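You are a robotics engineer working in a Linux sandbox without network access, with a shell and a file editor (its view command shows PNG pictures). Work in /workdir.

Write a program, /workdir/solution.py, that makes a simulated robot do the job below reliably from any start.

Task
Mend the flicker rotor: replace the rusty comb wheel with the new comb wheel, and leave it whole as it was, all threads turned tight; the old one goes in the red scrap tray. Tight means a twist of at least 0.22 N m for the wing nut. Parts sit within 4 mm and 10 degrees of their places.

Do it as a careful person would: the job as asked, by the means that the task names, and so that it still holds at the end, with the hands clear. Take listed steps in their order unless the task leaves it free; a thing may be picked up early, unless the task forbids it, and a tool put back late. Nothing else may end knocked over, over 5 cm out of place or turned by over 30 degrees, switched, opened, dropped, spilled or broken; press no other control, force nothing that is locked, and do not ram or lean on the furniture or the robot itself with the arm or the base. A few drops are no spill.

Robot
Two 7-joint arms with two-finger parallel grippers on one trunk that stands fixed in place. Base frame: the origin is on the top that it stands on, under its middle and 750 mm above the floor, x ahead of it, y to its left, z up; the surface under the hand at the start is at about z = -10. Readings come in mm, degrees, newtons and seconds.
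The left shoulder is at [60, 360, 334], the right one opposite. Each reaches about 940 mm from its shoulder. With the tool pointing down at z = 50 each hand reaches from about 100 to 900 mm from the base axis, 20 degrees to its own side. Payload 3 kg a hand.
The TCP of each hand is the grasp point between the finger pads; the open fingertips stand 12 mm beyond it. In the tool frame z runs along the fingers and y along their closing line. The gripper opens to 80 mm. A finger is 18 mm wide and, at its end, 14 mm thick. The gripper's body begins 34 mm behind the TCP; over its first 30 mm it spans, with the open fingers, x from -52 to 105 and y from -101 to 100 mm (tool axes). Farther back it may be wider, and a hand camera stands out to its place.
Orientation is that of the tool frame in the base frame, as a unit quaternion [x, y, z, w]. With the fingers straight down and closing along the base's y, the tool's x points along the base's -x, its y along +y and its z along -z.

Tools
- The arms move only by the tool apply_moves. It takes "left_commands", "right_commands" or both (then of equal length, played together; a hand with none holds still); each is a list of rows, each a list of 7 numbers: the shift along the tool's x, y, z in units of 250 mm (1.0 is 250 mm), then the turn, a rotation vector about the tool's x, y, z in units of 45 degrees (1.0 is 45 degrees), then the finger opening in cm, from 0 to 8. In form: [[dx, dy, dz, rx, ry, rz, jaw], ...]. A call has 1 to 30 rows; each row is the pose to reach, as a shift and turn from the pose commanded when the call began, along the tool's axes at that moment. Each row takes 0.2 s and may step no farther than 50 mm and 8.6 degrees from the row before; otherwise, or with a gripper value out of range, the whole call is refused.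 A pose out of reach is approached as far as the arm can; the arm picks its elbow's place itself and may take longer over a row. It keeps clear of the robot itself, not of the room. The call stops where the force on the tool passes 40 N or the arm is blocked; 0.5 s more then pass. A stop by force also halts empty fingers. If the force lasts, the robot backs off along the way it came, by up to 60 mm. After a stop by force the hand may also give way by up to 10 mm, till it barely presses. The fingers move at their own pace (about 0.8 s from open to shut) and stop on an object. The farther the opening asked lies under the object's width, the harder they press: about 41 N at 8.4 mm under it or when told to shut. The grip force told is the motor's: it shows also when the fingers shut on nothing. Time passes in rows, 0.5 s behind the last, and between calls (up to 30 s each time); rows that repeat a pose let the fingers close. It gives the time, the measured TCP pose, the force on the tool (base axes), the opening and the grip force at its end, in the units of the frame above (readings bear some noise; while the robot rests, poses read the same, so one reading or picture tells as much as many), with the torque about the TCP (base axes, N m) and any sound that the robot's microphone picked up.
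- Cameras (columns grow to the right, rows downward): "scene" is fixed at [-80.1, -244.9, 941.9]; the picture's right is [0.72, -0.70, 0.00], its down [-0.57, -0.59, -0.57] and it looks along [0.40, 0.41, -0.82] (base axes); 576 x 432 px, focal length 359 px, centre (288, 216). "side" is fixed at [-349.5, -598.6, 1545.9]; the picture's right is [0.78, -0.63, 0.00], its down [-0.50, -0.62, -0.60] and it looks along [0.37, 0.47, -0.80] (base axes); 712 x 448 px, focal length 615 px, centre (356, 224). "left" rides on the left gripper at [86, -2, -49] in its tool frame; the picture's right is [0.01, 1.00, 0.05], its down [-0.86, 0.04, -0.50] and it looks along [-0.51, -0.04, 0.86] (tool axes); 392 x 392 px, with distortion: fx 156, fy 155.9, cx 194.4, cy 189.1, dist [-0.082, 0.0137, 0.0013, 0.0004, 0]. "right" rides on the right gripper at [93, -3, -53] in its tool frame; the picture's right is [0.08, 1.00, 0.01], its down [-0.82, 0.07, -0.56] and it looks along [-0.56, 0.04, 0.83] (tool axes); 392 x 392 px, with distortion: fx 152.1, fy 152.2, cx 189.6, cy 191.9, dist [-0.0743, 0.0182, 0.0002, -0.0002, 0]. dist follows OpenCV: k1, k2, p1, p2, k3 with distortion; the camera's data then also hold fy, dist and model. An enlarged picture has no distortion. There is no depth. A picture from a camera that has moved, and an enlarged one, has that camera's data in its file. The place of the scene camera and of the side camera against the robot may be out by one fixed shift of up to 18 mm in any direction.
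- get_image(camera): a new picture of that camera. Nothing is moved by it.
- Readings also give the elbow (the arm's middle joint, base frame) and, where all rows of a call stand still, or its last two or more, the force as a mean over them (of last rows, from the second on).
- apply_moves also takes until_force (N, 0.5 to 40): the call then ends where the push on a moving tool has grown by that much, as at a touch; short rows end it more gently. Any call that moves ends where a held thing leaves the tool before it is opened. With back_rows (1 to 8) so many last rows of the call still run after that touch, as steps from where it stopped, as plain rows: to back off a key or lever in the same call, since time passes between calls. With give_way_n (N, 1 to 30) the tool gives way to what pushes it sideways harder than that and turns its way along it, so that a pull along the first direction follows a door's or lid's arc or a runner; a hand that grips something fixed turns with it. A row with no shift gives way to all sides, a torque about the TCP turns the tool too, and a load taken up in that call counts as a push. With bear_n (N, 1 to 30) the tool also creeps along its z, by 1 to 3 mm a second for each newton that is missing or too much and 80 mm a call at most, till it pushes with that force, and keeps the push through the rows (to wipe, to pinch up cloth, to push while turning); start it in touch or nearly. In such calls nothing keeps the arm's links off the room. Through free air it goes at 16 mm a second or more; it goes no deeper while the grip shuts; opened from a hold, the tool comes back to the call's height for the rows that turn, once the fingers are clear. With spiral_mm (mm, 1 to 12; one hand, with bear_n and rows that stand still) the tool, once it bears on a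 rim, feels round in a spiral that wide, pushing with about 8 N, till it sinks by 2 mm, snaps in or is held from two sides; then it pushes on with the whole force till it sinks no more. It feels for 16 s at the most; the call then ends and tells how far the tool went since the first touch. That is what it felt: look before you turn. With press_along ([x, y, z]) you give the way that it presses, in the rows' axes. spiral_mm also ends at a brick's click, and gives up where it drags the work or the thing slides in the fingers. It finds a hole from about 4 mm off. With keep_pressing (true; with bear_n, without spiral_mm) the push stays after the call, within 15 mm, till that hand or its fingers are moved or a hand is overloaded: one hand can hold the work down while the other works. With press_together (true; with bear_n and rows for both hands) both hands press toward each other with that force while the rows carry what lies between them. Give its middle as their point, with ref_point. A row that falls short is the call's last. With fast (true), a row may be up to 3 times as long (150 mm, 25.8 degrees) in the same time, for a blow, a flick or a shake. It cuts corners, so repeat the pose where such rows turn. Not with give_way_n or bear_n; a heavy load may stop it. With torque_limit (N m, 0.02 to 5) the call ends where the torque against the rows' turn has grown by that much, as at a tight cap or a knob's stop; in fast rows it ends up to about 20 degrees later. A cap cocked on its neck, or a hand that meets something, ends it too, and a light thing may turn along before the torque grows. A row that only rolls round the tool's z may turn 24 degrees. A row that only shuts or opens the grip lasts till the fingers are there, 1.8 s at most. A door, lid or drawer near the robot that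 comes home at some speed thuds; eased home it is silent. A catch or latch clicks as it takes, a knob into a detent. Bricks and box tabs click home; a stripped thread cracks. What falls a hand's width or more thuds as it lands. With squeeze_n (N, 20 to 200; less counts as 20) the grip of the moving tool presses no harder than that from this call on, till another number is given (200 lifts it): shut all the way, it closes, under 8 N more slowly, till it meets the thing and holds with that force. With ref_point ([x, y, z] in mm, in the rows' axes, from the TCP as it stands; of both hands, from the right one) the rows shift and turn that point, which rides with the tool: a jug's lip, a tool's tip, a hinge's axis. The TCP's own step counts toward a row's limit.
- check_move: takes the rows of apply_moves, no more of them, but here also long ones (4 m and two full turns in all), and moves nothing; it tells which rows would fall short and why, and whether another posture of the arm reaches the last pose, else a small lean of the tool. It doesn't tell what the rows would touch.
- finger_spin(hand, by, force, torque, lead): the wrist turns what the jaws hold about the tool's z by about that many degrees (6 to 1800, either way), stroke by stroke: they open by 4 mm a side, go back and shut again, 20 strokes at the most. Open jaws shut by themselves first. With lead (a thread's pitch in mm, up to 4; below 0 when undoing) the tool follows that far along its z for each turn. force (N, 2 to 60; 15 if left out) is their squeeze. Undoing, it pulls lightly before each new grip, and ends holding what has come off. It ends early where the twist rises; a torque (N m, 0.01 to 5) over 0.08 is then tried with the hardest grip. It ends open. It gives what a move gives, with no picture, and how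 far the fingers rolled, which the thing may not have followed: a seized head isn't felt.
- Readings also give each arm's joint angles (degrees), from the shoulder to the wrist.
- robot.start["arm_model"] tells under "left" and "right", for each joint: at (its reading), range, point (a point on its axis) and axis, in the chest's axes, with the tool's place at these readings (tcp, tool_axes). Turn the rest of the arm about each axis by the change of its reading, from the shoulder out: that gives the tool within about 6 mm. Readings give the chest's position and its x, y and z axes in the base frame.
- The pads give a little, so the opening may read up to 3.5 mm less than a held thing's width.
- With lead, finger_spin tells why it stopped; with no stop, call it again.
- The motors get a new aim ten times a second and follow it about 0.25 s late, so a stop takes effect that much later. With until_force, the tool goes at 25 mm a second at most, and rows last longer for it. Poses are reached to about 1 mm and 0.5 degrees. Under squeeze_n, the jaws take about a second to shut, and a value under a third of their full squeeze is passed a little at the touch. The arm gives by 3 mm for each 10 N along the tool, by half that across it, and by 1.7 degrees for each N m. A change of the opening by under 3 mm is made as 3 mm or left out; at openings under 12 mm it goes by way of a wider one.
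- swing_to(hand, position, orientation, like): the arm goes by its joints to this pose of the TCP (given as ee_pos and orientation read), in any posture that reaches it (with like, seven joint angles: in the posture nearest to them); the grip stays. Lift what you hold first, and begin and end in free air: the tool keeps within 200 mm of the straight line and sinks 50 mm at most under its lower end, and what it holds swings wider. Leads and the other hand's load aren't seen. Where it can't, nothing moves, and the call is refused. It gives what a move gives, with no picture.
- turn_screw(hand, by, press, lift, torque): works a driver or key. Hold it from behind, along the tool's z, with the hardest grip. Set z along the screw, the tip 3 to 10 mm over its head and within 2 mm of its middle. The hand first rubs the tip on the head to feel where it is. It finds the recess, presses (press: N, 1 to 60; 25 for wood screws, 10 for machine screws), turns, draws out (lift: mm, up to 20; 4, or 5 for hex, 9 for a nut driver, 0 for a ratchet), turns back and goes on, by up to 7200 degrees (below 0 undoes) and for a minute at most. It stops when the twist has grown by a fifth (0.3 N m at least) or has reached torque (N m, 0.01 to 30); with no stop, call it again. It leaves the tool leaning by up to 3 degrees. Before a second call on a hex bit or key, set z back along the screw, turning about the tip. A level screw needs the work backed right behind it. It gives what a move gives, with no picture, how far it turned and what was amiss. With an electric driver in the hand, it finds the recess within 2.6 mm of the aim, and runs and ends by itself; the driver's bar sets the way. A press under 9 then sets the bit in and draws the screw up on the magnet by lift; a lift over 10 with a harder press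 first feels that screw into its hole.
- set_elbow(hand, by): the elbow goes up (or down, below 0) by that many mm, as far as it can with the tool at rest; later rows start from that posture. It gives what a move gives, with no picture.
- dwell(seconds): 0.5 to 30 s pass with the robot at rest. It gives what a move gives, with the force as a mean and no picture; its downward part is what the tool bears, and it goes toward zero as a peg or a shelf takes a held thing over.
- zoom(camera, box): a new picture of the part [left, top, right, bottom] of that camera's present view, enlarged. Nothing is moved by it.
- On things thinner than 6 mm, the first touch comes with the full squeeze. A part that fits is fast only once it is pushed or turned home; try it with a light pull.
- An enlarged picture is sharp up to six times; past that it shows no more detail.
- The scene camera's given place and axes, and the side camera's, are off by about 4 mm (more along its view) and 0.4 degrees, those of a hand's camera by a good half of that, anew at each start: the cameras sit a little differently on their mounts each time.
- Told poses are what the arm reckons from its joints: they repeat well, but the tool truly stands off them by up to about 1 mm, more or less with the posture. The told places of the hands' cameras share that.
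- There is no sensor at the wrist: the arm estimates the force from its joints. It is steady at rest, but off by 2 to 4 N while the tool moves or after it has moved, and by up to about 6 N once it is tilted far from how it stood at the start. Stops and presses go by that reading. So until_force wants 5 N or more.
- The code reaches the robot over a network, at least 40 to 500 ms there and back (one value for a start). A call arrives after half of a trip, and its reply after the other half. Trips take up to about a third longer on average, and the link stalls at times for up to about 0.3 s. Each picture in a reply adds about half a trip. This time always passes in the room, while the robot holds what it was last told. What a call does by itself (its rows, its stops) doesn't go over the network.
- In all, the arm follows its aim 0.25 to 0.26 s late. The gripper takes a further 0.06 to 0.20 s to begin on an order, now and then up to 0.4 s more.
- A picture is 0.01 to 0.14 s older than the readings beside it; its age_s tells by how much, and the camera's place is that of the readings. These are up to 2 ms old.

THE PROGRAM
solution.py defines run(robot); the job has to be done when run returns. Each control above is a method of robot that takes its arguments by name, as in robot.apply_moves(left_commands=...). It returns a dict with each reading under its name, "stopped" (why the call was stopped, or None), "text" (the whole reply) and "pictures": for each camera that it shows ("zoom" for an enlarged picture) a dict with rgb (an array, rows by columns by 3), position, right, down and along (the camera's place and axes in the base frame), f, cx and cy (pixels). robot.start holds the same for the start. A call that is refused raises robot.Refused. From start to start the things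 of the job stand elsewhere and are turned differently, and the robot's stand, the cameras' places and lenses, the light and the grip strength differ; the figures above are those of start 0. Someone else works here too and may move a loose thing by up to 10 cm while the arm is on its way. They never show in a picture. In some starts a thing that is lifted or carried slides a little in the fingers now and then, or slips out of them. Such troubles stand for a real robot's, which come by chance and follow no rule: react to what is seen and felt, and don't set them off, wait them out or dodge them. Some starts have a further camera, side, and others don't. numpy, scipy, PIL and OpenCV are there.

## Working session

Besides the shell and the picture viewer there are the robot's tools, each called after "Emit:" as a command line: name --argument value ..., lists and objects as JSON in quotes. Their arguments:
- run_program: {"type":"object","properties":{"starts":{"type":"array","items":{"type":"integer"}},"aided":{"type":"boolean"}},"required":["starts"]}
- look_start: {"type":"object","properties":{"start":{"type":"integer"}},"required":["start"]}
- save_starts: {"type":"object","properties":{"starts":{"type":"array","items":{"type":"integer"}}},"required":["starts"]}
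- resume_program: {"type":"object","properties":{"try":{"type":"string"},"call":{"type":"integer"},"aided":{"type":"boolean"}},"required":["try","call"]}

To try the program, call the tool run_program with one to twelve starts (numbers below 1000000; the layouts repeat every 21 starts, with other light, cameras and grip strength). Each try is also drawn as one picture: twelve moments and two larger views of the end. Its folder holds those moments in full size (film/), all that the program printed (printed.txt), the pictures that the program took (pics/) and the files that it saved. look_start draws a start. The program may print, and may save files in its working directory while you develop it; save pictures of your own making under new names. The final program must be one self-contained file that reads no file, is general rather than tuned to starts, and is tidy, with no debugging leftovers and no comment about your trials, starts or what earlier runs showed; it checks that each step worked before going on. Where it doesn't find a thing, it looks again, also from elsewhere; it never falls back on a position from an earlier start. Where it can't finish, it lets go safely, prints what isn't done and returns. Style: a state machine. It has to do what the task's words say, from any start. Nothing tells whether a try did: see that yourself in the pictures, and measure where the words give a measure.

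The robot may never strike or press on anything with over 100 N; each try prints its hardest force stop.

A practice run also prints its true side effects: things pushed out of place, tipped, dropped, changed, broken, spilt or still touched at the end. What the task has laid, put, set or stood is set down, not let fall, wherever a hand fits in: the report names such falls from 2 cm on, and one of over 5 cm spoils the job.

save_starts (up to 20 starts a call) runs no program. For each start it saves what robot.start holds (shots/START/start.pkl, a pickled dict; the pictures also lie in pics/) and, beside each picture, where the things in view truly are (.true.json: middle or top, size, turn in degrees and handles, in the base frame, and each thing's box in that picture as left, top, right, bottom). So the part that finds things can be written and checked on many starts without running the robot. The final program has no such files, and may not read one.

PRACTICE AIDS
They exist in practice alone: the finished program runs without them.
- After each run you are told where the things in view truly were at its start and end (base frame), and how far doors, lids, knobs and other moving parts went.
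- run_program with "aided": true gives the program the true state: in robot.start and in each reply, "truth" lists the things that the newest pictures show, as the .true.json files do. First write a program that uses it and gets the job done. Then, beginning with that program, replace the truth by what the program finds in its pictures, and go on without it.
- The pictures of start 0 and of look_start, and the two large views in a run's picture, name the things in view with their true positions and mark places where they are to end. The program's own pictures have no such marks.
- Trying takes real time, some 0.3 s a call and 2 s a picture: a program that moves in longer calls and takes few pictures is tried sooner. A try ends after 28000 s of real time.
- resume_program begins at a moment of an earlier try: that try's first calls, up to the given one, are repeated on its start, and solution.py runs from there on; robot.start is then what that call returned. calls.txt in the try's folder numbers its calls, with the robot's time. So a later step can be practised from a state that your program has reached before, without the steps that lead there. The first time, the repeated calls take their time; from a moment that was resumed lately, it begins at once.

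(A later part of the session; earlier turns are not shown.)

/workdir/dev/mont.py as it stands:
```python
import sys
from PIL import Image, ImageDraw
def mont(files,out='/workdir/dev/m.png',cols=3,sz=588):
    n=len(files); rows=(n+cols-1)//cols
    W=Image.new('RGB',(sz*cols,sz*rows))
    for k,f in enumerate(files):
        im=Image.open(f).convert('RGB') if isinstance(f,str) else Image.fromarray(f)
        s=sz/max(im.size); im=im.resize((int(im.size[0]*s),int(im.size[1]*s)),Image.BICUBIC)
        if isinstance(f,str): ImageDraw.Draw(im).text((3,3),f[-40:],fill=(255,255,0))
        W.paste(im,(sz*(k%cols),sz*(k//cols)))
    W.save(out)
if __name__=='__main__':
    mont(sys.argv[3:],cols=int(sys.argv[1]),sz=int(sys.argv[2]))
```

```bash
cd /workdir; cat dev/src/50_mend.py
```

```text
# ---------------------------------------------------------------- the job

SURVEY_PLACES = [(370, -250), (370, -20), (370, 210), (300, 100), (330, -130)]
ROTOR_VIEWS = [(20, 0, 80, 0), (110, 0, 80, 0), (200, 0, 80, 0), (240, 40, 80, 35),
               (70, -20, 75, -20), (70, 0, 90, -110)]       # yaw, lean, height over the top seat, shift ahead
LEANS = (0, -15, 20, 36, 48)
SLIDE = 12.0            # how far a part may slide down to its place where the hand has no room to follow it
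NUT_JAW = 56.0          # clears the nut's wings
SNUG, TIGHT = 0.45, 0.6
TRIES = 6


class State(Enum):
    SURVEY = auto()
    MEASURE = auto()
    DECIDE = auto()
    UNSCREW = auto()
    TAKE_OFF = auto()
    PARK = auto()
    SCRAP = auto()
    SEARCH = auto()
    PICK_UP = auto()
    PUT_ON = auto()
    TIGHTEN = auto()
    INSPECT = auto()
    RECOVER = auto()
    GIVE_UP = auto()
    DONE = auto()


class Mend:
    """The state machine. Each state is the method of its name, which returns the next state."""

    def __init__(self, robot):
        self.robot, self.arm = robot, Arm(robot)
        self.bench = self.pilot = None
        self.overviews, self.crown = [], None
        self.rusty = self.nut = None
        self.goal = []          # the stack as it is to be
        self.part = None        # the part being dealt with
        self.scrapped = self.tight = False
        self.troubles, self.last_trouble = Counter(), None

    def run(self):
        park_left_arm(self.robot)
        state = State.SURVEY
        while state is not State.DONE:
            log('STATE', state.name, self.part and self.part.name)  #DBG
            try:
                state = getattr(self, state.name.lower())()
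            except (Trouble, self.robot.Refused) as trouble:
                log('TROUBLE', state.name, trouble); print('trouble', state.name, self.part and self.part.name, str(trouble)[:80])  #DBG
                self.last_trouble = trouble
                self.troubles[state, self.part] += 1
                state = State.RECOVER if self.troubles[state, self.part] < TRIES else State.GIVE_UP

    # ------------------------------------------------------------ states

    def survey(self):
        """Looks over the table from above and finds the rotor."""
        arm, found = self.arm, []
        arm.go(arm.stance.at_height(max(360, arm.stance.pos[2])))
        self.overviews = []
        for k, (x, y) in enumerate(SURVEY_PLACES):
            arm.go(Stance(np.array([x, y, 340.0]), 0, 30))
            self.overviews.append(arm.look())
            view = arm.look(np.array([x - 70, y, 0]), 250)
            found += crown_sightings([view], upright([x - 70, y, TOP_SEAT - 5], 0, 1), range(0, 30, 5), 300)
            score, self.crown = max(found, key=lambda item: item[0], default=(0, None))
            if k >= 2 and score > CLEAR:
                log('crown', score, self.crown.pos)  #DBG
                return State.MEASURE
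        raise Trouble('the rotor is not to be seen')

    def measure(self):
        """Views the rotor from all round, which tells its place and size, the camera's mount and the rusty seat."""
        arm = self.arm
        arm.go(Stance(at_height(self.crown.pos, 340), 20))
        arm.go(Stance(self.crown.pos + 180 * UP, 20))
        views = [arm.look(self.crown.pos + 10 * UP, 70)]
        score, crown = crown_sightings(views, replace(self.crown, scale=1), range(0, 30, 3), 35)[0]
        if score < CLEAR:
            raise Trouble('the rotor is not where it seemed to be')
        rough = Bench(crown, Table(self.overviews, crown.pos[2] - TOP_SEAT, crown.pos))
        pilot = Pilot(arm, rough)
        for yaw, lean, height, ahead in ROTOR_VIEWS:
            stance = Stance(crown.pos + turn('z', yaw) @ [ahead, 0, height], yaw, lean)
            if pilot.headroom(stance, OPEN) > 15 and pilot.way_to(stance):
                pilot.travel(stance)
                views.append(arm.look(crown.pos + 10 * UP, 62))
        crown, views = calibrate(views, crown, arm.mount)
        for view in self.overviews:
            view.set_mount(arm.mount)
        log('crown', crown.pos, crown.yaw, crown.scale * 96, arm.mount, [round(v.score(CROWN, crown), 2) for v in views], truth('comb wheel'))  #DBG

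        bench = Bench(crown, Table(self.overviews, crown.pos[2] - TOP_SEAT * crown.scale, crown.pos))
        bench.tray, share = bench.table.find_tray(self.overviews)
        if share < 0.6:
            raise Trouble('the scrap tray is not to be seen')
        wheels = [part for part in bench.stack if part.kind is WHEEL]
        reds = [redness(views, part.seat, [p.seat for p in wheels[k + 1:]]) for k, part in enumerate(wheels)]
        log('reds', np.round(reds, 2).tolist(), 'tray', bench.tray.pose.pos, bench.tray.half, share)  #DBG
        if not max(reds) > np.median(reds) + 0.1:
            raise Trouble('no wheel looks rusty')
        self.rusty, self.nut = wheels[int(np.argmax(reds))], bench.stack[-1]
        self.rusty.name = 'rusty wheel'
        guess = replace(crown, pos=at_height(crown.pos, bench.table.z))
        seen = [pose for _, pose in sightings(self.overviews, WHEEL.shape, variants(guess, range(0, 30, 6)), 500, 2)
                if apart(pose.pos, crown.pos) > BASE_R]
        self.part = Part('new wheel', WHEEL, best_of(self.overviews, WHEEL.shape, seen or [guess]), self.rusty.seat)
        bench.loose.append(self.part)
        self.goal = [self.part if part is self.rusty else part for part in bench.stack]
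        self.bench, self.pilot = bench, Pilot(arm, bench)
        return State.SEARCH

    def decide(self):
        """Picks the next step from where the parts are."""
        stack, held = self.bench.stack, self.pilot.held
        if held:
            self.part = held
            return State.SCRAP if held is self.rusty else State.PUT_ON if self.scrapped else State.PARK
        if self.rusty in stack:
            self.part = stack[-1]
            return State.UNSCREW if self.part is self.nut else State.TAKE_OFF
        if stack != self.goal:
            self.part = self.goal[len(stack)] if self.scrapped else self.rusty
            return State.PICK_UP
        return State.INSPECT if self.tight else State.TIGHTEN

    def unscrew(self):
        """Undoes the nut by half turns, until a light pull lifts it."""
        arm, (start, end) = self.arm, self.stroke_ends()
        grip = self.reach_for_nut(start + 45)
        for _ in range(24):
            self.shut_on(self.nut)
            if not arm.screw(end - grip.yaw):
                raise Trouble('the nut does not turn')
            grip = Stance(grip.pos + (end - grip.yaw) * PITCH / 360 * UP, end)
            if not arm.feel(grip.raised(8), shift=1, force=7):
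                self.take(self.nut, upright(grip.pos - (12 + NUT.tip - 8) * UP, end, self.nut.seat.scale))
                self.draw_off()
                return State.DECIDE
            grip = self.swing_back(grip, start)
        raise Trouble('the nut does not come off')

    def take_off(self):
        """Draws the topmost part off the shaft, with the hand leaning where the stud is in its way."""
        part, pilot = self.part, self.pilot
        if part is self.rusty:
            self.look_for_tray()
        stance = self.grip_for(part, YAWS, (0, 36, 48))
        self.arm.jaw = self.jaw_for(part)
        pilot.travel(pilot.hover(stance).raised(15))
        view = self.arm.look(part.seat.pos + 8 * UP, 58)
        if part is not self.rusty and not self.is_seated(part, view):
            raise Trouble(f'the {part.name} is not on its seat')
        if part.kind is WHEEL and self.bench.shaft_yaw is None:
            self.bench.shaft_yaw = with_bore(view, part.seat).yaw
            log('shaft yaw', self.bench.shaft_yaw, truth('comb wheel'))  #DBG
        self.reach_down(stance)
        self.shut_on(part)
        self.take(part, part.seat)
        if part is not self.rusty: self.measure_grasp()  #DBG
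        self.draw_off()
        return State.DECIDE

    def park(self):
        """Sets the held part down on a bare spot of the table."""
        part, pilot, table = self.part, self.pilot, self.bench.table
        for spot in self.bench.parking_spots(part):
            stance = pilot.choose([setting(pilot.grasp, spot, yaw) for yaw in YAWS], self.jaw_for(part), drop=3)
            if not stance:
                continue
            pilot.travel(stance.at_height(table.z + 160))
            if table.is_bare(self.arm.look(), spot, part.kind.radius + 12, self.held_pose(), part.kind):
                pilot.travel(pilot.hover(stance))
                self.measure_grasp()
                if self.set_down(setting(pilot.grasp, spot, stance.yaw), 4):
                    self.bench.loose.append(part)
                    return State.DECIDE if self.sight(part) else State.SEARCH
            table.taken |= Plan.within(spot, part.kind.radius + 12)
        raise Trouble(f'there is no room for the {part.name}')

    def scrap(self):
        """Sets the rusty wheel down in the middle of the tray."""
        pilot, bench = self.pilot, self.bench
        for _ in range(3):
            spot = bench.tray.pose.pos + Tray.FLOOR * UP
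            stance = pilot.choose([setting(pilot.grasp, spot, yaw) for yaw in YAWS], self.jaw_for(self.rusty), drop=SLIDE)
            if not stance:
                self.troubles[State.SCRAP, self.rusty] += 1
                return State.PARK
            pilot.travel(pilot.hover(stance).raised(20))
            tray, share = bench.table.find_tray([self.arm.look()], bench.tray.half, self.held_pose())
            log('tray', tray and tray.pose.pos - spot, share, truth('red scrap tray'))  #DBG
            if share > 0.08 and apart(tray.pose.pos, spot) < 12 and self.set_down(stance, 9):
                self.scrapped = True
                return State.DECIDE
            self.look_for_tray()
        raise Trouble('the rusty wheel does not go into the tray')

    def search(self):
        """Looks for a loose part: round its last place from two sides, and then all over the table."""
        part, z = self.part, self.bench.table.z
        near = at_height(part.pose.pos, z)
        far = sorted((np.array([x, y, z]) for x in (180, 400) for y in range(-440, 441, 220)), key=lambda p: apart(p, near))
        self.arm.jaw = OPEN
        for place, yaws in [(near, YAWS[:12]), (near, YAWS[14:]), *((place, YAWS) for place in far)]:
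            try:
                view = self.pilot.view_of(place, 160, 290, yaws)
            except Trouble:
                continue
            if self.recognise(part, view, place, 190):
                return State.DECIDE
        raise Trouble(f'the {part.name} is not to be found')

    def pick_up(self):
        """Takes a part from the table, after a last look from just above it."""
        part, pilot = self.part, self.pilot
        leans = [lean for lean in LEANS if part is self.rusty or self.fits_on(part, lean)]
        self.arm.jaw = self.jaw_for(part)
        for _ in range(4):
            yaws = part.pose.yaw + np.array([-180, 0, 180, 360]) if part.kind is NUT else YAWS
            stance = self.grip_for(part, yaws, leans)
            pilot.travel(pilot.hover(stance))
            if not self.sight(part):
                self.troubles[State.PICK_UP, part] += 1
                return State.SEARCH if self.troubles[State.PICK_UP, part] < TRIES else State.GIVE_UP
            askew = wrap(part.pose.yaw - stance.yaw, 180) if part.kind is NUT else 0
            aimed = gripping(part.kind, part.pose.pos, stance.yaw + askew, stance.lean)
            if max(stance.off(aimed)) < 8:
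                self.arm.go(pilot.hover(aimed).raised(-10))
                self.reach_down(aimed)
                self.shut_on(part)
                self.take(part, part.pose)
                self.arm.go(pilot.hover(aimed), 10)
                return State.DECIDE
        raise Trouble(f'the {part.name} does not stay in its place')

    def put_on(self):
        """Threads the held part on the shaft, as it is seen to lie in the fingers."""
        part, arm, pilot = self.part, self.arm, self.pilot
        for _ in range(3):
            stance = pilot.choose(self.seatings(part), self.jaw_for(part), drop=SLIDE)
            if not stance:
                self.troubles[State.PUT_ON, part] += 1
                return State.PARK if self.troubles[State.PUT_ON, part] < TRIES else State.GIVE_UP
            pilot.travel(pilot.hover(stance))
            self.measure_grasp()
            aimed = min(self.seatings(part), key=lambda other: abs(other.yaw - stance.yaw))
            if max(stance.off(aimed)) < 5:
                break
        clear = self.bench.stud_top[2] - part.seat.pos[2]
        arm.go(aimed.raised(clear + 10), 10)
        arm.go(aimed.raised(clear + 5), 5)
        if part.kind is NUT:
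            self.thread_on(aimed.raised(clear - 3), 5)
            self.start_nut()
        else:
            lack = max(0.0, 2 - pilot.headroom(aimed, self.jaw_for(part)))
            self.thread_on(aimed.raised(lack + 1.5), 1.5 if lack > 2 else 5)
        self.let_go()
        if not self.is_seated(part, arm.look(part.seat.pos + 8 * UP, 58)):
            raise Trouble(f'the {part.name} has not gone home')
        self.bench.stack.append(part)
        return State.DECIDE

    def tighten(self):
        """Runs the nut down by half turns until it is snug, and then turns it tight."""
        arm, (end, start) = self.arm, self.stroke_ends()
        grip = self.reach_for_nut(start - 45)
        for _ in range(24):
            self.shut_on(self.nut)
            if not arm.screw(end - grip.yaw, 10, torque_limit=SNUG) and not arm.screw(-45, 2, torque_limit=TIGHT):
                self.tight = True
                arm.set_jaw(NUT_JAW)
                arm.go(self.pilot.hover(arm.stance).raised(15))
                return State.DECIDE
            turned = arm.stance.yaw - grip.yaw
            grip = Stance(grip.pos + turned * PITCH / 360 * UP, grip.yaw + turned)
            grip = self.swing_back(grip, grip.yaw + 180)
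        raise Trouble('the nut does not get tight')

    def inspect(self):
        """Checks the rotor and the tray, and lifts the hand clear."""
        nut = self.nut_on_stud(self.pilot.view_of(self.nut.seat.pos, 58, 170))
        log('final nut gap', nut and nut.pos - self.nut.seat.pos)  #DBG
        self.arm.go(self.arm.stance.at_height(330))
        print('The rotor is mended.')
        return State.DONE

    def recover(self):
        """Gets the hand clear after a trouble, and takes stock of what it held."""
        if self.bench is None:
            return State.SURVEY
        arm, pilot, bench, part = self.arm, self.pilot, self.bench, self.part
        if pilot.held and not self.holds(part):
            part.pose, pilot.held = upright(at_height(arm.stance.pos, bench.table.z), 0, part.seat.scale), None
        if not pilot.held:
            arm.set_jaw(max(arm.width, self.jaw_for(part)))
        arm.feel(pilot.hover(arm.stance), shift=5, force=25)
        if pilot.held or part in bench.stack + bench.loose:
            return State.DECIDE
        pilot.travel(Stance(bench.stud_top + 55 * UP, np.mean(self.stroke_ends())))
        if self.is_seated(part, arm.look(part.seat.pos + 8 * UP, 58)):
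            bench.stack.append(part)
            return State.DECIDE
        bench.loose.append(part)
        return State.SEARCH

    def give_up(self):
        print('Not done:', self.last_trouble)
        return State.DONE

    # ------------------------------------------------------------ gripping and setting down

    def jaw_for(self, part):
        return 2 * part.kind.waist * part.seat.scale + 18

    def holds(self, part):
        return abs(self.arm.width + 1 - 2 * part.kind.waist * part.seat.scale) < 3.5

    def held_pose(self):
        return self.arm.tool.carry(self.pilot.grasp)

    def grip_for(self, part, yaws, leans):
        for lean in leans:
            stances = [gripping(part.kind, part.pose.pos, yaw, lean) for yaw in yaws]
            stance = self.pilot.choose(stances, self.jaw_for(part), but=part, drop=1.5)
            if stance:
                return stance
        raise Trouble(f'the {part.name} is out of reach')

    def fits_on(self, part, lean):
        """Whether a hand that leans so can bring the part near enough to its seat."""
        stances = [gripping(part.kind, part.seat.pos, yaw, lean) for yaw in YAWS[::3]]
        return max(self.pilot.headroom(stance, self.jaw_for(part)) for stance in stances) > -SLIDE

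    def reach_down(self, stance):
        """Lowers the open fingers round a part. If they just touch what it stands on, they come up a little."""
        if self.arm.feel(stance, shift=3):
            if self.arm.stance.pos[2] > stance.pos[2] + 3:
                raise Trouble('the fingers came down on something')
            self.arm.go(self.arm.stance.raised(1))

    def shut_on(self, part):
        self.arm.set_jaw(SHUT)
        if not self.holds(part):
            self.arm.set_jaw(SHUT)
        if not self.holds(part):
            raise Trouble(f'the fingers have not got the {part.name}')

    def take(self, part, pose):
        (self.bench.stack if part in self.bench.stack else self.bench.loose).remove(part)
        self.pilot.held, self.pilot.grasp = part, self.arm.tool.relative(pose)

    def draw_off(self):
        if self.arm.feel(self.pilot.hover(self.arm.stance), shift=5, force=28):
            raise Trouble(f'the {self.part.name} sticks on the shaft')

    def let_go(self):
        part, self.pilot.held = self.part, None
        part.pose = self.held_pose()
        self.arm.set_jaw(self.jaw_for(part))
        self.arm.go(self.pilot.hover(self.arm.stance).raised(10), 15)

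    def set_down(self, stance, leeway):
        """Lowers the held part until it rests, and lets go unless that is more than `leeway` too high."""
        lack = max(0.0, -self.pilot.headroom(stance, self.jaw_for(self.part)))
        self.arm.go(self.pilot.hover(stance).raised(-8))
        self.arm.feel(stance.raised(lack if lack > 3 else -10), shift=3)
        log('set down', self.arm.stance.pos - stance.pos, lack)  #DBG
        if self.arm.stance.pos[2] > stance.pos[2] + lack + leeway:
            self.arm.go(self.pilot.hover(stance))
            return False
        self.let_go()
        return True

    # ------------------------------------------------------------ work on the shaft

    def seatings(self, part):
        """The stances in which the held part would be on its seat."""
        grasp, yaws = self.pilot.grasp, YAWS
        if part.kind is WHEEL:
            askew = setting(grasp, part.seat.pos, 0).pose.carry(grasp).yaw - self.bench.shaft_yaw
            yaws = np.arange(-90, 361, 90) - wrap(askew, 90)
        elif part.kind is NUT:
            yaws = self.stroke_ends()[1] - np.array([0, 20, 40])
        return [setting(grasp, part.seat.pos, yaw) for yaw in yaws]

    def thread_on(self, depth, beyond):
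        """Lowers the held part at least to this stance, and feels for the way where it lands on an edge."""
        arm = self.arm
        arm.feel(depth.raised(-beyond))
        for _ in range(4):
            log('thread_on', arm.stance.pos - depth.pos)  #DBG
            if arm.stance.pos[2] < depth.pos[2]:
                return
            arm.wriggle(3)
            if arm.stance.pos[2] > depth.pos[2]:
                arm.feel(arm.stance.at_height(depth.pos[2] - beyond))
        raise Trouble(f'the {self.part.name} does not go on')

    def start_nut(self):
        """Turns the nut half round on the stud while bearing on it, and checks that the thread has caught."""
        arm = self.arm
        here = arm.stance
        offset = (here.pos - self.nut.seat.pos) * [1, 1, 0]
        for first in (0, 90):
            angles = -(first + np.arange(7.5, 91, 7.5))
            level = at_height(self.nut.seat.pos, arm.stance.pos[2])
            arm.bear([Stance(level + turn('z', a) @ offset, here.yaw + a, here.lean) for a in angles])
        if not arm.feel(arm.stance.raised(7), shift=1, force=7):
            raise Trouble('the thread has not caught')

    def stroke_ends(self):
        middle = np.mean(self.arm.yaw_range(self.bench.stud_top))
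        return middle - 90, middle + 90

    def reach_for_nut(self, near_yaw):
        """Sees how the nut stands on the stud, and brings the open fingers down beside its boss."""
        self.arm.jaw = NUT_JAW
        above = Stance(self.bench.stud_top + 55 * UP, near_yaw)
        self.pilot.travel(above)
        pose = self.nut_on_stud(self.arm.look(self.nut.seat.pos + 8 * UP, 58))
        if not pose:
            raise Trouble('the nut is not to be seen on the stud')
        grip = gripping(NUT, at_height(above.pos, pose.pos[2]), near_yaw + wrap(pose.yaw - near_yaw, 180), 0)
        self.arm.go(grip.at_height(above.pos[2] - 15))
        self.reach_down(grip)
        return grip

    def swing_back(self, grip, yaw):
        """Opens, and rolls the hand round the nut to a new grip."""
        self.arm.set_jaw(NUT_JAW)
        if not self.arm.screw(yaw - grip.yaw):
            raise Trouble('the hand cannot turn round the nut')
        grip = replace(grip, yaw=yaw)
        self.arm.go(grip)
        return grip

    # ------------------------------------------------------------ looking

    def nut_on_stud(self, view):
        """The nut's pose on the stud, or None."""
        seat = self.nut.seat
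        found = [item for lift in (0, 3, 6) for item in
                 sightings([view], NUT.shape, variants(replace(seat, pos=seat.pos + lift * UP), range(0, 180, 6)), 4, 1)]
        score, pose = max(found, key=lambda item: item[0], default=(0, None))
        log('nut', score, pose and (on_axis(view, pose, seat).pos - seat.pos, round(pose.yaw)), truth('wing nut'))  #DBG
        return on_axis(view, pose, seat) if score > FAINT else None

    def is_seated(self, part, view):
        if part.kind is NUT:
            return bool(self.nut_on_stud(view))
        found = sightings([view], part.kind.shape, variants(part.seat, (-4, 0, 4)), 3, 1)
        log('seated', [(round(s, 2), p.pos - part.seat.pos, round(p.yaw - part.seat.yaw, 1)) for s, p in found])  #DBG
        if found and found[0][0] > FAINT and apart(found[0][1].pos, part.seat.pos) < 2.5:
            part.pose = part.seat
        return part.pose is part.seat

    def recognise(self, part, view, place, radius):
        """Looks in a view for a loose part that stands near a place, and notes its pose."""
        guess = upright(self.bench.ground(place), 0, part.seat.scale)
        turns = np.arange(0, part.kind.period or 1, 3 if part.kind is WHEEL else 7.5)
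        others = [other for other in self.bench.loose if other is not part]
        for score, pose in sightings([view], part.kind.shape, variants(guess, turns), radius, 5):
            log('recognise', score, pose.pos, pose.yaw, 'from', part.pose.pos)  #DBG
            if score > CLEAR and apart(pose.pos, part.seat.pos) > 55 and all(apart(pose.pos, p.pose.pos) > 20 for p in others):
                part.pose = with_bore(view, pose) if part.kind is WHEEL else pose
                return True
        return False

    def sight(self, part):
        """Whether the part stands about where it is thought to, seen from where the hand is."""
        return self.recognise(part, self.arm.look(part.pose.pos, 62), part.pose.pos, 20)

    def measure_grasp(self):
        """Sees how the held part lies in the fingers now."""
        expected = self.held_pose()
        score, pose = in_fingers(self.arm.look(expected.pos + 6 * UP, 58), self.part.kind, expected)
        log('grasp', self.part.name, score, np.round(self.arm.tool.rot.T @ (pose.pos - expected.pos), 2).tolist(), 'yaw', pose.yaw - expected.yaw, 'tilt', pose.tilt, 'y', self.arm.tool.local(pose.pos)[1])  #DBG
        if score < FAINT:
            raise Trouble(f'the {self.part.name} is not to be seen in the fingers')
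        self.pilot.grasp = self.arm.tool.relative(pose)

    def look_for_tray(self):
        """Sees where the tray stands now."""
        bench, pilot = self.bench, self.pilot
        for distance in (290, 380):
            view = pilot.view_of(bench.tray.pose.pos, 240, distance)
            tray, share = bench.table.find_tray([view], bench.tray.half, pilot.held and self.held_pose())
            log('tray', tray and tray.pose.pos, share, truth('red scrap tray'))  #DBG
            if share > 0.6:
                bench.tray = tray
                return
        raise Trouble('the scrap tray is not to be seen')


def run(robot):
    Mend(robot).run()
```

```bash
cd /workdir; cat dev/wrap.py dev/build.py dev/ed.py dev/lib.py dev/sv.py; ls runs/017_start7 | head -50
```

```text
# ---- development wrapper
import pickle as _pk, time as _time, traceback as _tb
np.set_printoptions(precision=1, suppress=True, linewidth=200)
_LOG = open('log.txt', 'w')
def log(*a): print(*[round(float(x), 2) if isinstance(x, (float, np.floating)) else x for x in a], file=_LOG, flush=True)
TRUTH = []
def truth(name): return [(t['centre'], t['yaw'], t['tilt'], t['foot_top_z'][0]) for t in TRUTH if t['name'] == name and 'centre' in t]
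class _Spy:
    def __init__(s, robot): s.r, s.start, s.Refused, s.n, s.k, s.last = robot, robot.start, robot.Refused, 0, 0, robot.start; TRUTH[:] = robot.start.get('truth') or []
    def __getattr__(s, name):
        def call(**kw):
            s.n += 1
            r = getattr(s.r, name)(**kw)
            opts = {k: (np.round(v, 2).tolist() if not isinstance(v, str) else v) for k, v in kw.items() if not k.endswith('commands') and k != 'camera'}
            if name == 'check_move':
                if 'every row' not in r['text']: log('   ', s.n, 'check', r['text'][:170].replace('\n', ' '))
                return r
            if 'right_ee_pos' in r: s.last = r
            if r.get('pictures'):
                s.k += 1; TRUTH[:] = r.get('truth') or []
                _pk.dump(dict(picture=list(r['pictures'].values())[0], truth=r.get('truth'), **{k: s.last['right_'+k] for k in ('ee_pos', 'orientation', 'width')}), open('v%03d.pkl' % s.k, 'wb'))
                log('   ', s.n, name, 'v%03d' % s.k, opts)
            else:
                R = Rotation.from_quat(r['right_orientation']).as_matrix()
                extra = [l.split('; the commanded pose')[0].replace('(right hand): the force on the tool changed by as much as was asked', 'TOUCH')[:260] for l in r['text'].split('\n') if not l.startswith(('left', 'right', 'chest', 'time_s', 'stops so', 'head'))]
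                log('   ', s.n, name[:5], len(kw.get('right_commands', [])), opts or '', 't', r['time_s'], np.array(r['right_ee_pos']), 'yaw %.1f lean %.1f' % ((bearing(R[:, 1])-90+70) % 360-70, bearing([-R[2, 2], R[2, 0]])),
                    'F', np.array(r['right_ft_force']), 'Tz', r['right_ft_torque'][2], 'w', r['right_width'], *extra)
            return r
        return call
_run = run
def run(robot):
    t = _time.time(), _time.process_time()
    try: _run(_Spy(robot))
    except Exception as e: log(_tb.format_exc()); print('CRASH', repr(e))
    finally: log('real', _time.time()-t[0], 'cpu', _time.process_time()-t[1])
import sys, glob
mode = sys.argv[1]
s = ''.join(open(f).read() for f in sorted(glob.glob('/workdir/dev/src/*.py')))
if mode == 'final':
    s = ''.join(l for l in s.splitlines(True) if '#DBG' not in l).rstrip() + '\n'
else:
    s += ''.join(open(f).read() for f in sys.argv[2:]) + open('/workdir/dev/wrap.py').read()
compile(s, 'solution.py', 'exec')
open('/workdir/solution.py', 'w').write(s); print(len(s.splitlines()), 'lines')
def sub(p,*pairs):
    import glob
    p=glob.glob('/workdir/dev/src/%s*'%p)[0]; s=open(p).read()
    for a,b in pairs:
        assert s.count(a)==1,(s.count(a),a)
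        s=s.replace(a,b)
    open(p,'w').write(s)
def fn(p,name,new):
    """replaces a whole def"""
    import glob,re
    p=glob.glob('/workdir/dev/src/%s*'%p)[0]; L=open(p).read().split('\n')
    i=[k for k,l in enumerate(L) if re.match(r'\s*def %s\('%name,l)]; assert len(i)>=1,name; i=i[0]
    ind=len(L[i])-len(L[i].lstrip()); j=i+1
    while j<len(L) and (not L[j].strip() or len(L[j])-len(L[j].lstrip())>ind): j+=1
    while not L[j-1].strip(): j-=1
    if not new: j+=1
    open(p,'w').write('\n'.join(L[:i]+(new.strip('\n').split('\n') if new else [])+L[j:]))
import glob, pickle, sys, re, time
import numpy as np
np.set_printoptions(precision=2, suppress=True, linewidth=170)
exec(''.join(open(f).read() for f in sorted(glob.glob('/workdir/dev/src/*.py'))))
from mont import mont
def draw(v, items, k=2):
    im = cv2.resize(np.clip(v.rgb*min(2.0, 110/v.rgb.mean()),0,255).astype(np.uint8), None, fx=k, fy=k, interpolation=cv2.INTER_CUBIC)
    m = cv2.resize(v.open.astype(np.uint8), None, fx=k, fy=k); cs,_ = cv2.findContours(1-m, cv2.RETR_LIST, cv2.CHAIN_APPROX_NONE); cv2.drawContours(im, cs, -1, (0,120,255), 1)
    for sh, po in items:
        for p in v.outline(sh, po)[1]: cv2.circle(im, tuple(np.rint(np.clip((p+.5)*k-.5,-999,9999)).astype(int)), 1, (0,255,0), -1)
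    return im
def oldview(run, name, idx, mount=np.zeros(6)):
    """pictures of the exploring runs: tool pose from the printed line"""
    p = pickle.load(open(f'/workdir/runs/{run}/{name}.pkl','rb'))
    best=None
    for l in open(f'/workdir/runs/{run}/printed.txt'):
        m = re.search(r'\| t [\d.]+ \[(.*?)\] yaw (\S+) z \[(.*?)\].* w ([\d.]+)', l)
        if not m: continue
        pos = np.array(m.group(1).split(), float); z = np.array(m.group(3).split(), float)/57.3; z = np.array([*z, -np.sqrt(1-z@z)])
        a = np.radians(float(m.group(2))); x = -np.array([np.cos(a), np.sin(a), 0]); x[2] = -(x@z)/z[2]; x /= np.linalg.norm(x)
        tool = Pose(pos, np.stack([x, np.cross(z, x), z], 1))
        e = np.linalg.norm(tool.local(p['position'])-[90,0,-51])
        if best is None or e<best[0]: best=(e,tool,float(m.group(4)))
    return View(p, best[1], best[2], mount)
def load(run, k, mount=np.zeros(6)):
    d = pickle.load(open(f'/workdir/runs/{run}/v{k:03d}.pkl','rb'))
    v = View(d['picture'], Pose(np.array(d['ee_pos'],float), Rotation.from_quat(d['orientation']).as_matrix()), d['width'], mount); v.truth = d['truth'] or []
    return v
def runs(*pat): return [f.split('/')[-1] for p in pat for f in sorted(glob.glob(f'/workdir/runs/{p}_start*'), key=lambda f:int(f.split('start')[-1]))]
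def log(*a): pass
import sys
from lib import *
r=sys.argv[1]; ks=[int(k) for k in sys.argv[4:]]
ims=[]
for k in ks:
    im=load(r,k).rgb.astype(np.uint8).copy(); cv2.putText(im,str(k),(3,16),0,.6,(255,255,0),2); ims.append(im)
mont(ims,cols=int(sys.argv[2]),sz=int(sys.argv[3]))
calls.txt
film
film.png
log.txt
pics
printed.txt
solution.py
v001.pkl
v002.pkl
v003.pkl
v004.pkl
v005.pkl
v006.pkl
v007.pkl
v008.pkl
v009.pkl
v010.pkl
v011.pkl
v012.pkl
v013.pkl
v014.pkl
```

```bash
cd /workdir; cut -c1-260 runs/017_start7/log.txt | tail -n +30 | head -70
```

```text
    37 apply 1  t 51.5 [228.5 130.6 181. ] yaw 70.2 lean -19.8 F [ 0.9  0.3 -0.4] Tz 0.07 w 80.0
    38 zoom v012 {'box': [133, 121, 275, 262]}
    41 apply 1  t 53.4 [228.7 130.1 196.2] yaw 70.2 lean -19.7 F [ 1.8 -0.7 -0.6] Tz -0.03 w 80.0
    42 apply 3  t 54.8 [197.5  45.9 197.3] yaw 69.9 lean -0.4 F [0.9 0.1 0.5] Tz 0.08 w 80.0
    43 zoom v013 {'box': [152, 207, 247, 302]}
crown [233.9 148.5 113.4] 8.99 99.28 [-2.2  0.3  3.2 -0.  -0.1  0. ] [0.7, 0.56, 0.67, 0.65, 0.72, 0.64, 0.61] [([233.0, 149.0, 65.0], -81.0, 0, 57.0), ([77.0, 209.0, 5.0], -132.0, 0, -2.0), ([233.0, 149.0, 121.0], -81.0, 0, 113.0)]
reds [-0.01, 0.37, -0.05] tray [ 208.  -132.    -1.9] 82 0.97
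STATE SEARCH new wheel
    44 check right hand would fall short: row 2, 3, 4 (row 2: the arm would meet the other arm; short by 67.0 mm and 5.0 degrees; no clear posture reaches the last pose from here; it 
    45 check right hand would fall short: row 5, 6, 7 (row 5: the arm would meet the other arm; short by 72.0 mm and 0.0 degrees; no clear posture reaches the last pose from here; it 
    46 check right hand would fall short: row 2, 3, 4 (row 2: the arm would meet the other arm; short by 53.0 mm and 5.0 degrees; no clear posture reaches the last pose from here; it 
    47 check right hand would fall short: row 5, 6, 7 (row 5: the arm would meet the other arm; short by 54.0 mm and 0.0 degrees; no clear posture reaches the last pose from here; it 
    48 check right hand would fall short: row 2, 3, 4 (row 2: the arm would meet the other arm; short by 43.0 mm and 6.0 degrees; no clear posture reaches the last pose from here; it 
    49 check right hand would fall short: row 5, 6, 7 (row 5: the arm would meet the other arm; short by 72.0 mm and 0.0 degrees; no clear posture reaches the last pose from here; it 
    50 check right hand would fall short: row 2, 3, 4 (row 2: the arm would meet the other arm; short by 48.0 mm and 11.0 degrees; no clear posture reaches the last pose from here)
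    51 check right hand would fall short: row 5, 6, 7 (row 5: the arm would meet the other arm; short by 76.0 mm and 0.0 degrees; no clear posture reaches the last pose from here)
    52 check right hand would fall short: row 2, 3, 4 (row 2: the arm would meet the other arm; short by 46.0 mm and 13.0 degrees; no clear posture reaches the last pose from here; it
    53 check right hand would fall short: row 5, 6, 7 (row 5: the arm would meet the other arm; short by 67.0 mm and 0.0 degrees; no clear posture reaches the last pose from here; it 
    54 check right hand would fall short: row 3, 4, 5 (row 3: the arm would meet the other arm; short by 41.0 mm and 16.0 degrees; no clear posture reaches the last pose from here; it
    55 check right hand would fall short: row 6, 7, 8 (row 6: the arm would meet the other arm; short by 46.0 mm and 0.0 degrees; no clear posture reaches the last pose from here; it 
    56 check right hand would fall short: row 3, 4, 5 (row 3: the arm would meet the other arm; short by 24.0 mm and 11.0 degrees; no clear posture reaches the last pose from here; it
    57 check right hand would fall short: row 6, 7, 8 (row 6: the arm would meet the other arm; short by 23.0 mm and 0.0 degrees; no clear posture reaches the last pose from here; it 
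    58 check right hand would fall short: row 3, 4, 5 (row 3: the arm would meet the other arm; short by 139.0 mm and 18.0 degrees; no clear posture reaches the last pose from here)
    59 check right hand would fall short: row 5, 6, 7 (row 5: the arm would meet the other arm; short by 172.0 mm and 0.0 degrees; no clear posture reaches the last pose from here)
    60 check right hand would fall short: row 3, 4, 5 (row 3: the arm would meet the other arm; short by 119.0 mm and 16.0 degrees; no clear posture reaches the last pose from here)
    61 check right hand would fall short: row 5, 6, 7 (row 5: the arm would meet the other arm; short by 155.0 mm and 0.0 degrees; no clear posture reaches the last pose from here)
    62 check right hand would fall short: row 2, 3, 4 (row 2: the arm would meet the other arm; short by 93.0 mm and 16.0 degrees; no clear posture reaches the last pose from here)
    63 check right hand would fall short: row 5, 6, 7 (row 5: the arm would meet the other arm; short by 128.0 mm and 0.0 degrees; no clear posture reaches the last pose from here)
    64 check right hand would fall short: row 2, 3, 4 (row 2: the arm would meet the other arm; short by 76.0 mm and 18.0 degrees; another posture of the arm reaches the last pose)
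    65 check right hand would fall short: row 5, 6, 7 (row 5: the arm would meet the other arm; short by 82.0 mm and 0.0 degrees; another posture of the arm reaches the last pose)
    68 apply 9  t 67.4 [182.9 238.3 196.1] yaw 15.1 lean 34.9 F [ 0.9 -1.3  0.7] Tz 0.0 w 80.0
    69 apply 1  t 68.4 [182.8 237.8 186.3] yaw 15.1 lean 35.2 F [ 1.  -0.6  0.2] Tz 0.07 w 80.0
    70 zoom v014 {'box': [106, 48, 304, 246]}
recognise 0.86 [ 77.5 209.2  -1.7] 17.59 from [ 77.  209.4  -1.9]
STATE DECIDE new wheel
STATE UNSCREW wing nut
    71 check right hand would fall short: row 2, 3, 4 (row 2: the arm would meet the other arm; short by 28.0 mm and 18.0 degrees; another posture of the arm reaches the last pose)
    72 check right hand would fall short: row 1, 2 (row 1: the arm would meet the other arm; short by 51.0 mm and 0.0 degrees; another posture of the arm reaches the last pose)
TROUBLE UNSCREW no way leads there
STATE RECOVER wing nut
    73 apply 1  t 71.4 [183.1 237.8 186.4] yaw 15.1 lean 35.2 F [ 1.1 -0.4  0.2] Tz 0.08 w 80.0
    74 apply 3 {'until_force': 25} t 72.8 [183.2 237.7 202. ] yaw 15.1 lean 35.1 F [ 1.3 -1.  -0.1] Tz -0.22 w 80.0
STATE DECIDE wing nut
STATE UNSCREW wing nut
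    75 check right hand would fall short: row 2, 3, 4 (row 2: the arm would meet the other arm; short by 29.0 mm and 18.0 degrees; another posture of the arm reaches the last pose)
    76 check right hand would fall short: row 1, 2 (row 1: the arm would meet the other arm; short by 51.0 mm and 0.0 degrees; another posture of the arm reaches the last pose)
TROUBLE UNSCREW no way leads there
STATE RECOVER wing nut
    77 apply 1  t 74.3 [183.1 237.7 201.7] yaw 15.1 lean 35.1 F [ 1.2 -1.  -0.2] Tz -0.21 w 80.0
    78 apply 3 {'until_force': 25} t 75.7 [183.  237.4 216.3] yaw 15.1 lean 35.1 F [ 1.8 -0.4 -0.1] Tz -0.1 w 80.0
STATE DECIDE wing nut
STATE UNSCREW wing nut
    79 check right hand would fall short: row 2, 3, 4 (row 2: the arm would meet the other arm; short by 44.0 mm and 28.0 degrees; another posture of the arm reaches the last pose)
    80 check right hand would fall short: row 1, 2 (row 1: the arm would meet the other arm; short by 50.0 mm and 0.0 degrees; another posture of the arm reaches the last pose)
TROUBLE UNSCREW no way leads there
STATE RECOVER wing nut
    81 apply 1  t 77.3 [183.  237.5 216.3] yaw 15.1 lean 35.1 F [ 1.9 -0.4 -0.1] Tz -0.09 w 80.0
    82 apply 3 {'until_force': 25} t 78.5 [182.8 237.4 224.1] yaw 15.2 lean 35.2 F [ 0.5 -1.2  0.9] Tz -0.28 w 80.0
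STATE DECIDE wing nut
STATE UNSCREW wing nut
    83 check right hand would fall short: row 2, 3, 4 (row 2: the arm would meet the other arm; short by 51.0 mm and 33.0 degrees; another posture of the arm reaches the last pose)
    84 check right hand would fall short: row 1, 2 (row 1: the arm would meet the other arm; short by 49.0 mm and 0.0 degrees; another posture of the arm reaches the last pose)
TROUBLE UNSCREW no way leads there
STATE RECOVER wing nut
    85 apply 1  t 80.0 [182.8 237.3 223.9] yaw 15.2 lean 35.2 F [ 0.5 -1.2  1. ] Tz -0.28 w 80.0
    86 apply 3 {'until_force': 25} t 81.0 [182.8 237.3 223.9] yaw 15.2 lean 35.2 F [ 0.5 -1.2  0.9] Tz -0.28 w 80.0
TROUBLE RECOVER the arm fell short
STATE RECOVER wing nut
    87 apply 1  t 82.0 [182.8 237.3 223.9] yaw 15.2 lean 35.2 F [ 0.6 -1.2  0.9] Tz -0.28 w 80.0
    88 apply 3 {'until_force': 25} t 82.9 [182.8 237.3 223.9] yaw 15.2 lean 35.2 F [ 0.6 -1.2  0.9] Tz -0.27 w 80.0
```

```bash
cd /workdir; cut -c1-260 runs/017_start7/log.txt | head -30; cut -c1-400 runs/017_start7/calls.txt | head -5; grep -n "TROUBLE" -B14 -A8 runs/017_start2/log.txt | cut -c1-240
```

```text
    1 apply 0  t 2.7 [609.9  35.9 361.4] yaw -0.1 lean 0.1 F [ 0.3 -0.1 -0.1] Tz 0.02 w 80.0
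    2 swing 0 {'hand': 'left', 'position': [60.0, 830.0, 560.0], 'like': [-90, -10, 0, 100, 0, 90, 0], 'orientation': [-0.71, 0.71, 0.0, 0.0]} t 6.0 [609.9  36.  361.4] yaw -0.1 lean 0.1 F [ 0.4 -0.2 -0.1] Tz 0.01 w 80.0
STATE SURVEY None
    3 apply 1  t 6.9 [609.9  35.9 361.4] yaw -0.1 lean 0.1 F [ 0.3 -0.1 -0.1] Tz 0.03 w 80.0
    4 apply 10  t 9.9 [ 370.  -250.2  339.9] yaw 0.1 lean 29.8 F [ 1.2 -1.   0.7] Tz -0.16 w 80.0
    5 get_image v001 {}
    6 zoom v002 {'box': [105, 65, 304, 264]}
    7 apply 6  t 15.2 [370.5 -21.4 340.9] yaw 0.2 lean 30.3 F [ 0.1 -1.5  0.3] Tz -0.06 w 80.0
    8 get_image v003 {}
    9 zoom v004 {'box': [105, 66, 303, 264]}
    10 apply 6  t 19.9 [371.2 210.3 341. ] yaw -0.2 lean 29.8 F [ 0.5 -1.9  0. ] Tz -0.11 w 80.0
    11 get_image v005 {}
    12 zoom v006 {'box': [104, 65, 302, 263]}
crown 0.73 [230.4 146.3 106.5]
STATE MEASURE None
    13 apply 5  t 25.0 [231.3 147.8 340.3] yaw 19.7 lean 0.2 F [ 0.4  0.2 -0.1] Tz 0.04 w 80.0
    14 apply 2  t 26.2 [231.  146.7 286.9] yaw 20.3 lean -0.1 F [-0.8 -0.1  0.3] Tz 0.09 w 80.0
    15 zoom v007 {'box': [153, 95, 257, 199]}
    18 apply 1  t 29.9 [235.9 149.1 287.1] yaw 20.3 lean -0.1 F [-0.3 -0.2  0.3] Tz 0.04 w 80.0
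    19 apply 3  t 31.2 [234.9 148.6 186.4] yaw 19.8 lean -0.1 F [0.5 0.  0.6] Tz -0.01 w 80.0
    20 zoom v008 {'box': [135, 125, 273, 262]}
    23 apply 12  t 35.4 [235.3 149.  187.1] yaw 110.0 lean -0.1 F [-0.3  0.7  0.3] Tz -0.12 w 80.0
    24 zoom v009 {'box': [136, 124, 273, 261]}
    27 apply 12  t 39.5 [235.5 148.5 187. ] yaw 200.2 lean -0.2 F [ 0.1  0.  -0.8] Tz 0.07 w 80.0
    28 zoom v010 {'box': [135, 124, 272, 261]}
    31 apply 8  t 43.2 [218.  118.5 187.4] yaw 239.7 lean 40.1 F [ 0.1  1.3 -0.7] Tz 0.12 w 80.0
    32 zoom v011 {'box': [141, 143, 265, 267]}
    35 apply 21  t 49.2 [227.5 129.  187.7] yaw 84.5 lean -14.8 F [ 0.4 -0.3  0.2] Tz 0.2 w 80.0
    36 apply 2  t 50.4 [228.2 130.1 187.8] yaw 70.2 lean -20.4 F [ 1.4 -0.9 -0.8] Tz 0.04 w 80.0
    37 apply 1  t 51.5 [228.5 130.6 181. ] yaw 70.2 lean -19.8 F [ 0.9  0.3 -0.4] Tz 0.07 w 80.0
1 2.7 s apply_moves
2 6.0 s swing_to
3 6.9 s apply_moves
4 9.9 s apply_moves
5 10.1 s get_image
283-    254 check right hand would fall short: row 4, 5 (row 4: joint 4 at its end (1 is at the shoulder); short by 9.0 mm and 0.0 degrees; another posture of the arm reaches the last pose
284-    255 check right hand would fall short: row 5, 6 (row 5: joint 4 at its end (1 is at the shoulder); short by 9.0 mm and 0.0 degrees; another posture of the arm reaches the last pose
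285-    256 check right hand would fall short: row 4 (row 4: joint 4 at its end (1 is at the shoulder); short by 9.0 mm and 0.0 degrees; another posture of the arm reaches the last pose)
286-    257 check right hand would fall short: row 5, 6 (row 5: joint 4 at its end (1 is at the shoulder); short by 9.0 mm and 0.0 degrees; another posture of the arm reaches the last pose
287-    258 check right hand would fall short: row 4, 5 (row 4: joint 4 at its end (1 is at the shoulder); short by 9.0 mm and 0.0 degrees; another posture of the arm reaches the last pose
288-    259 check right hand would fall short: row 5 (row 5: joint 4 at its end (1 is at the shoulder); short by 9.0 mm and 0.0 degrees; another posture of the arm reaches the last pose)
289-    260 check right hand would fall short: row 4, 5 (row 4: joint 4 at its end (1 is at the shoulder); short by 9.0 mm and 0.0 degrees; another posture of the arm reaches the last pose
290-    261 check right hand would fall short: row 5, 6 (row 5: joint 4 at its end (1 is at the shoulder); short by 9.0 mm and 0.0 degrees; another posture of the arm reaches the last pose
291-    262 check right hand would fall short: row 4, 5 (row 4: joint 4 at its end (1 is at the shoulder); short by 9.0 mm and 0.0 degrees; another posture of the arm reaches the last pose
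292-    263 check right hand would fall short: row 6, 7 (row 6: joint 4 at its end (1 is at the shoulder); short by 9.0 mm and 0.0 degrees; another posture of the arm reaches the last pose
293-    264 check right hand would fall short: row 4 (row 4: joint 4 at its end (1 is at the shoulder); short by 9.0 mm and 0.0 degrees; another posture of the arm reaches the last pose)
294-    265 check right hand would fall short: row 5, 6 (row 5: joint 4 at its end (1 is at the shoulder); short by 9.0 mm and 0.0 degrees; another posture of the arm reaches the last pose
295-    268 apply 11  t 355.0 [ 239.3 -130.1  185.3] yaw 59.7 lean -0.1 F [-1.1 -1.9  0.9] Tz 0.04 w 46.4
296-    269 apply 4  t 357.0 [ 240.5 -129.8   70.5] yaw 60.3 lean 0.1 F [-2.4 -0.6  0.9] Tz 0.08 w 46.4
297:TROUBLE PICK_UP the arm fell short
298-STATE RECOVER upper spacer
299-    270 apply 1  t 358.0 [ 240.6 -129.9   70.5] yaw 60.3 lean 0.1 F [-2.3 -0.8  1.1] Tz 0.08 w 46.4
300-    271 apply 3 {'until_force': 25} t 359.3 [ 240.1 -129.2   85.8] yaw 60.3 lean 0.2 F [-1.7 -2.7 -0.6] Tz -0.16 w 46.4
301-STATE DECIDE upper spacer
302-STATE PICK_UP upper spacer
303-    272 check right hand would fall short: row 3 (row 3: joint 4 at its end (1 is at the shoulder); short by 7.0 mm and 0.0 degrees; another posture of the arm reaches the last pose)
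304-    273 check right hand would fall short: row 5 (row 5: joint 4 at its end (1 is at the shoulder); short by 7.0 mm and 0.0 degrees; another posture of the arm reaches the last pose)
305-    274 check right hand would fall short: row 3 (row 3: joint 4 at its end (1 is at the shoulder); short by 7.0 mm and 0.0 degrees; another posture of the arm reaches the last pose)
```

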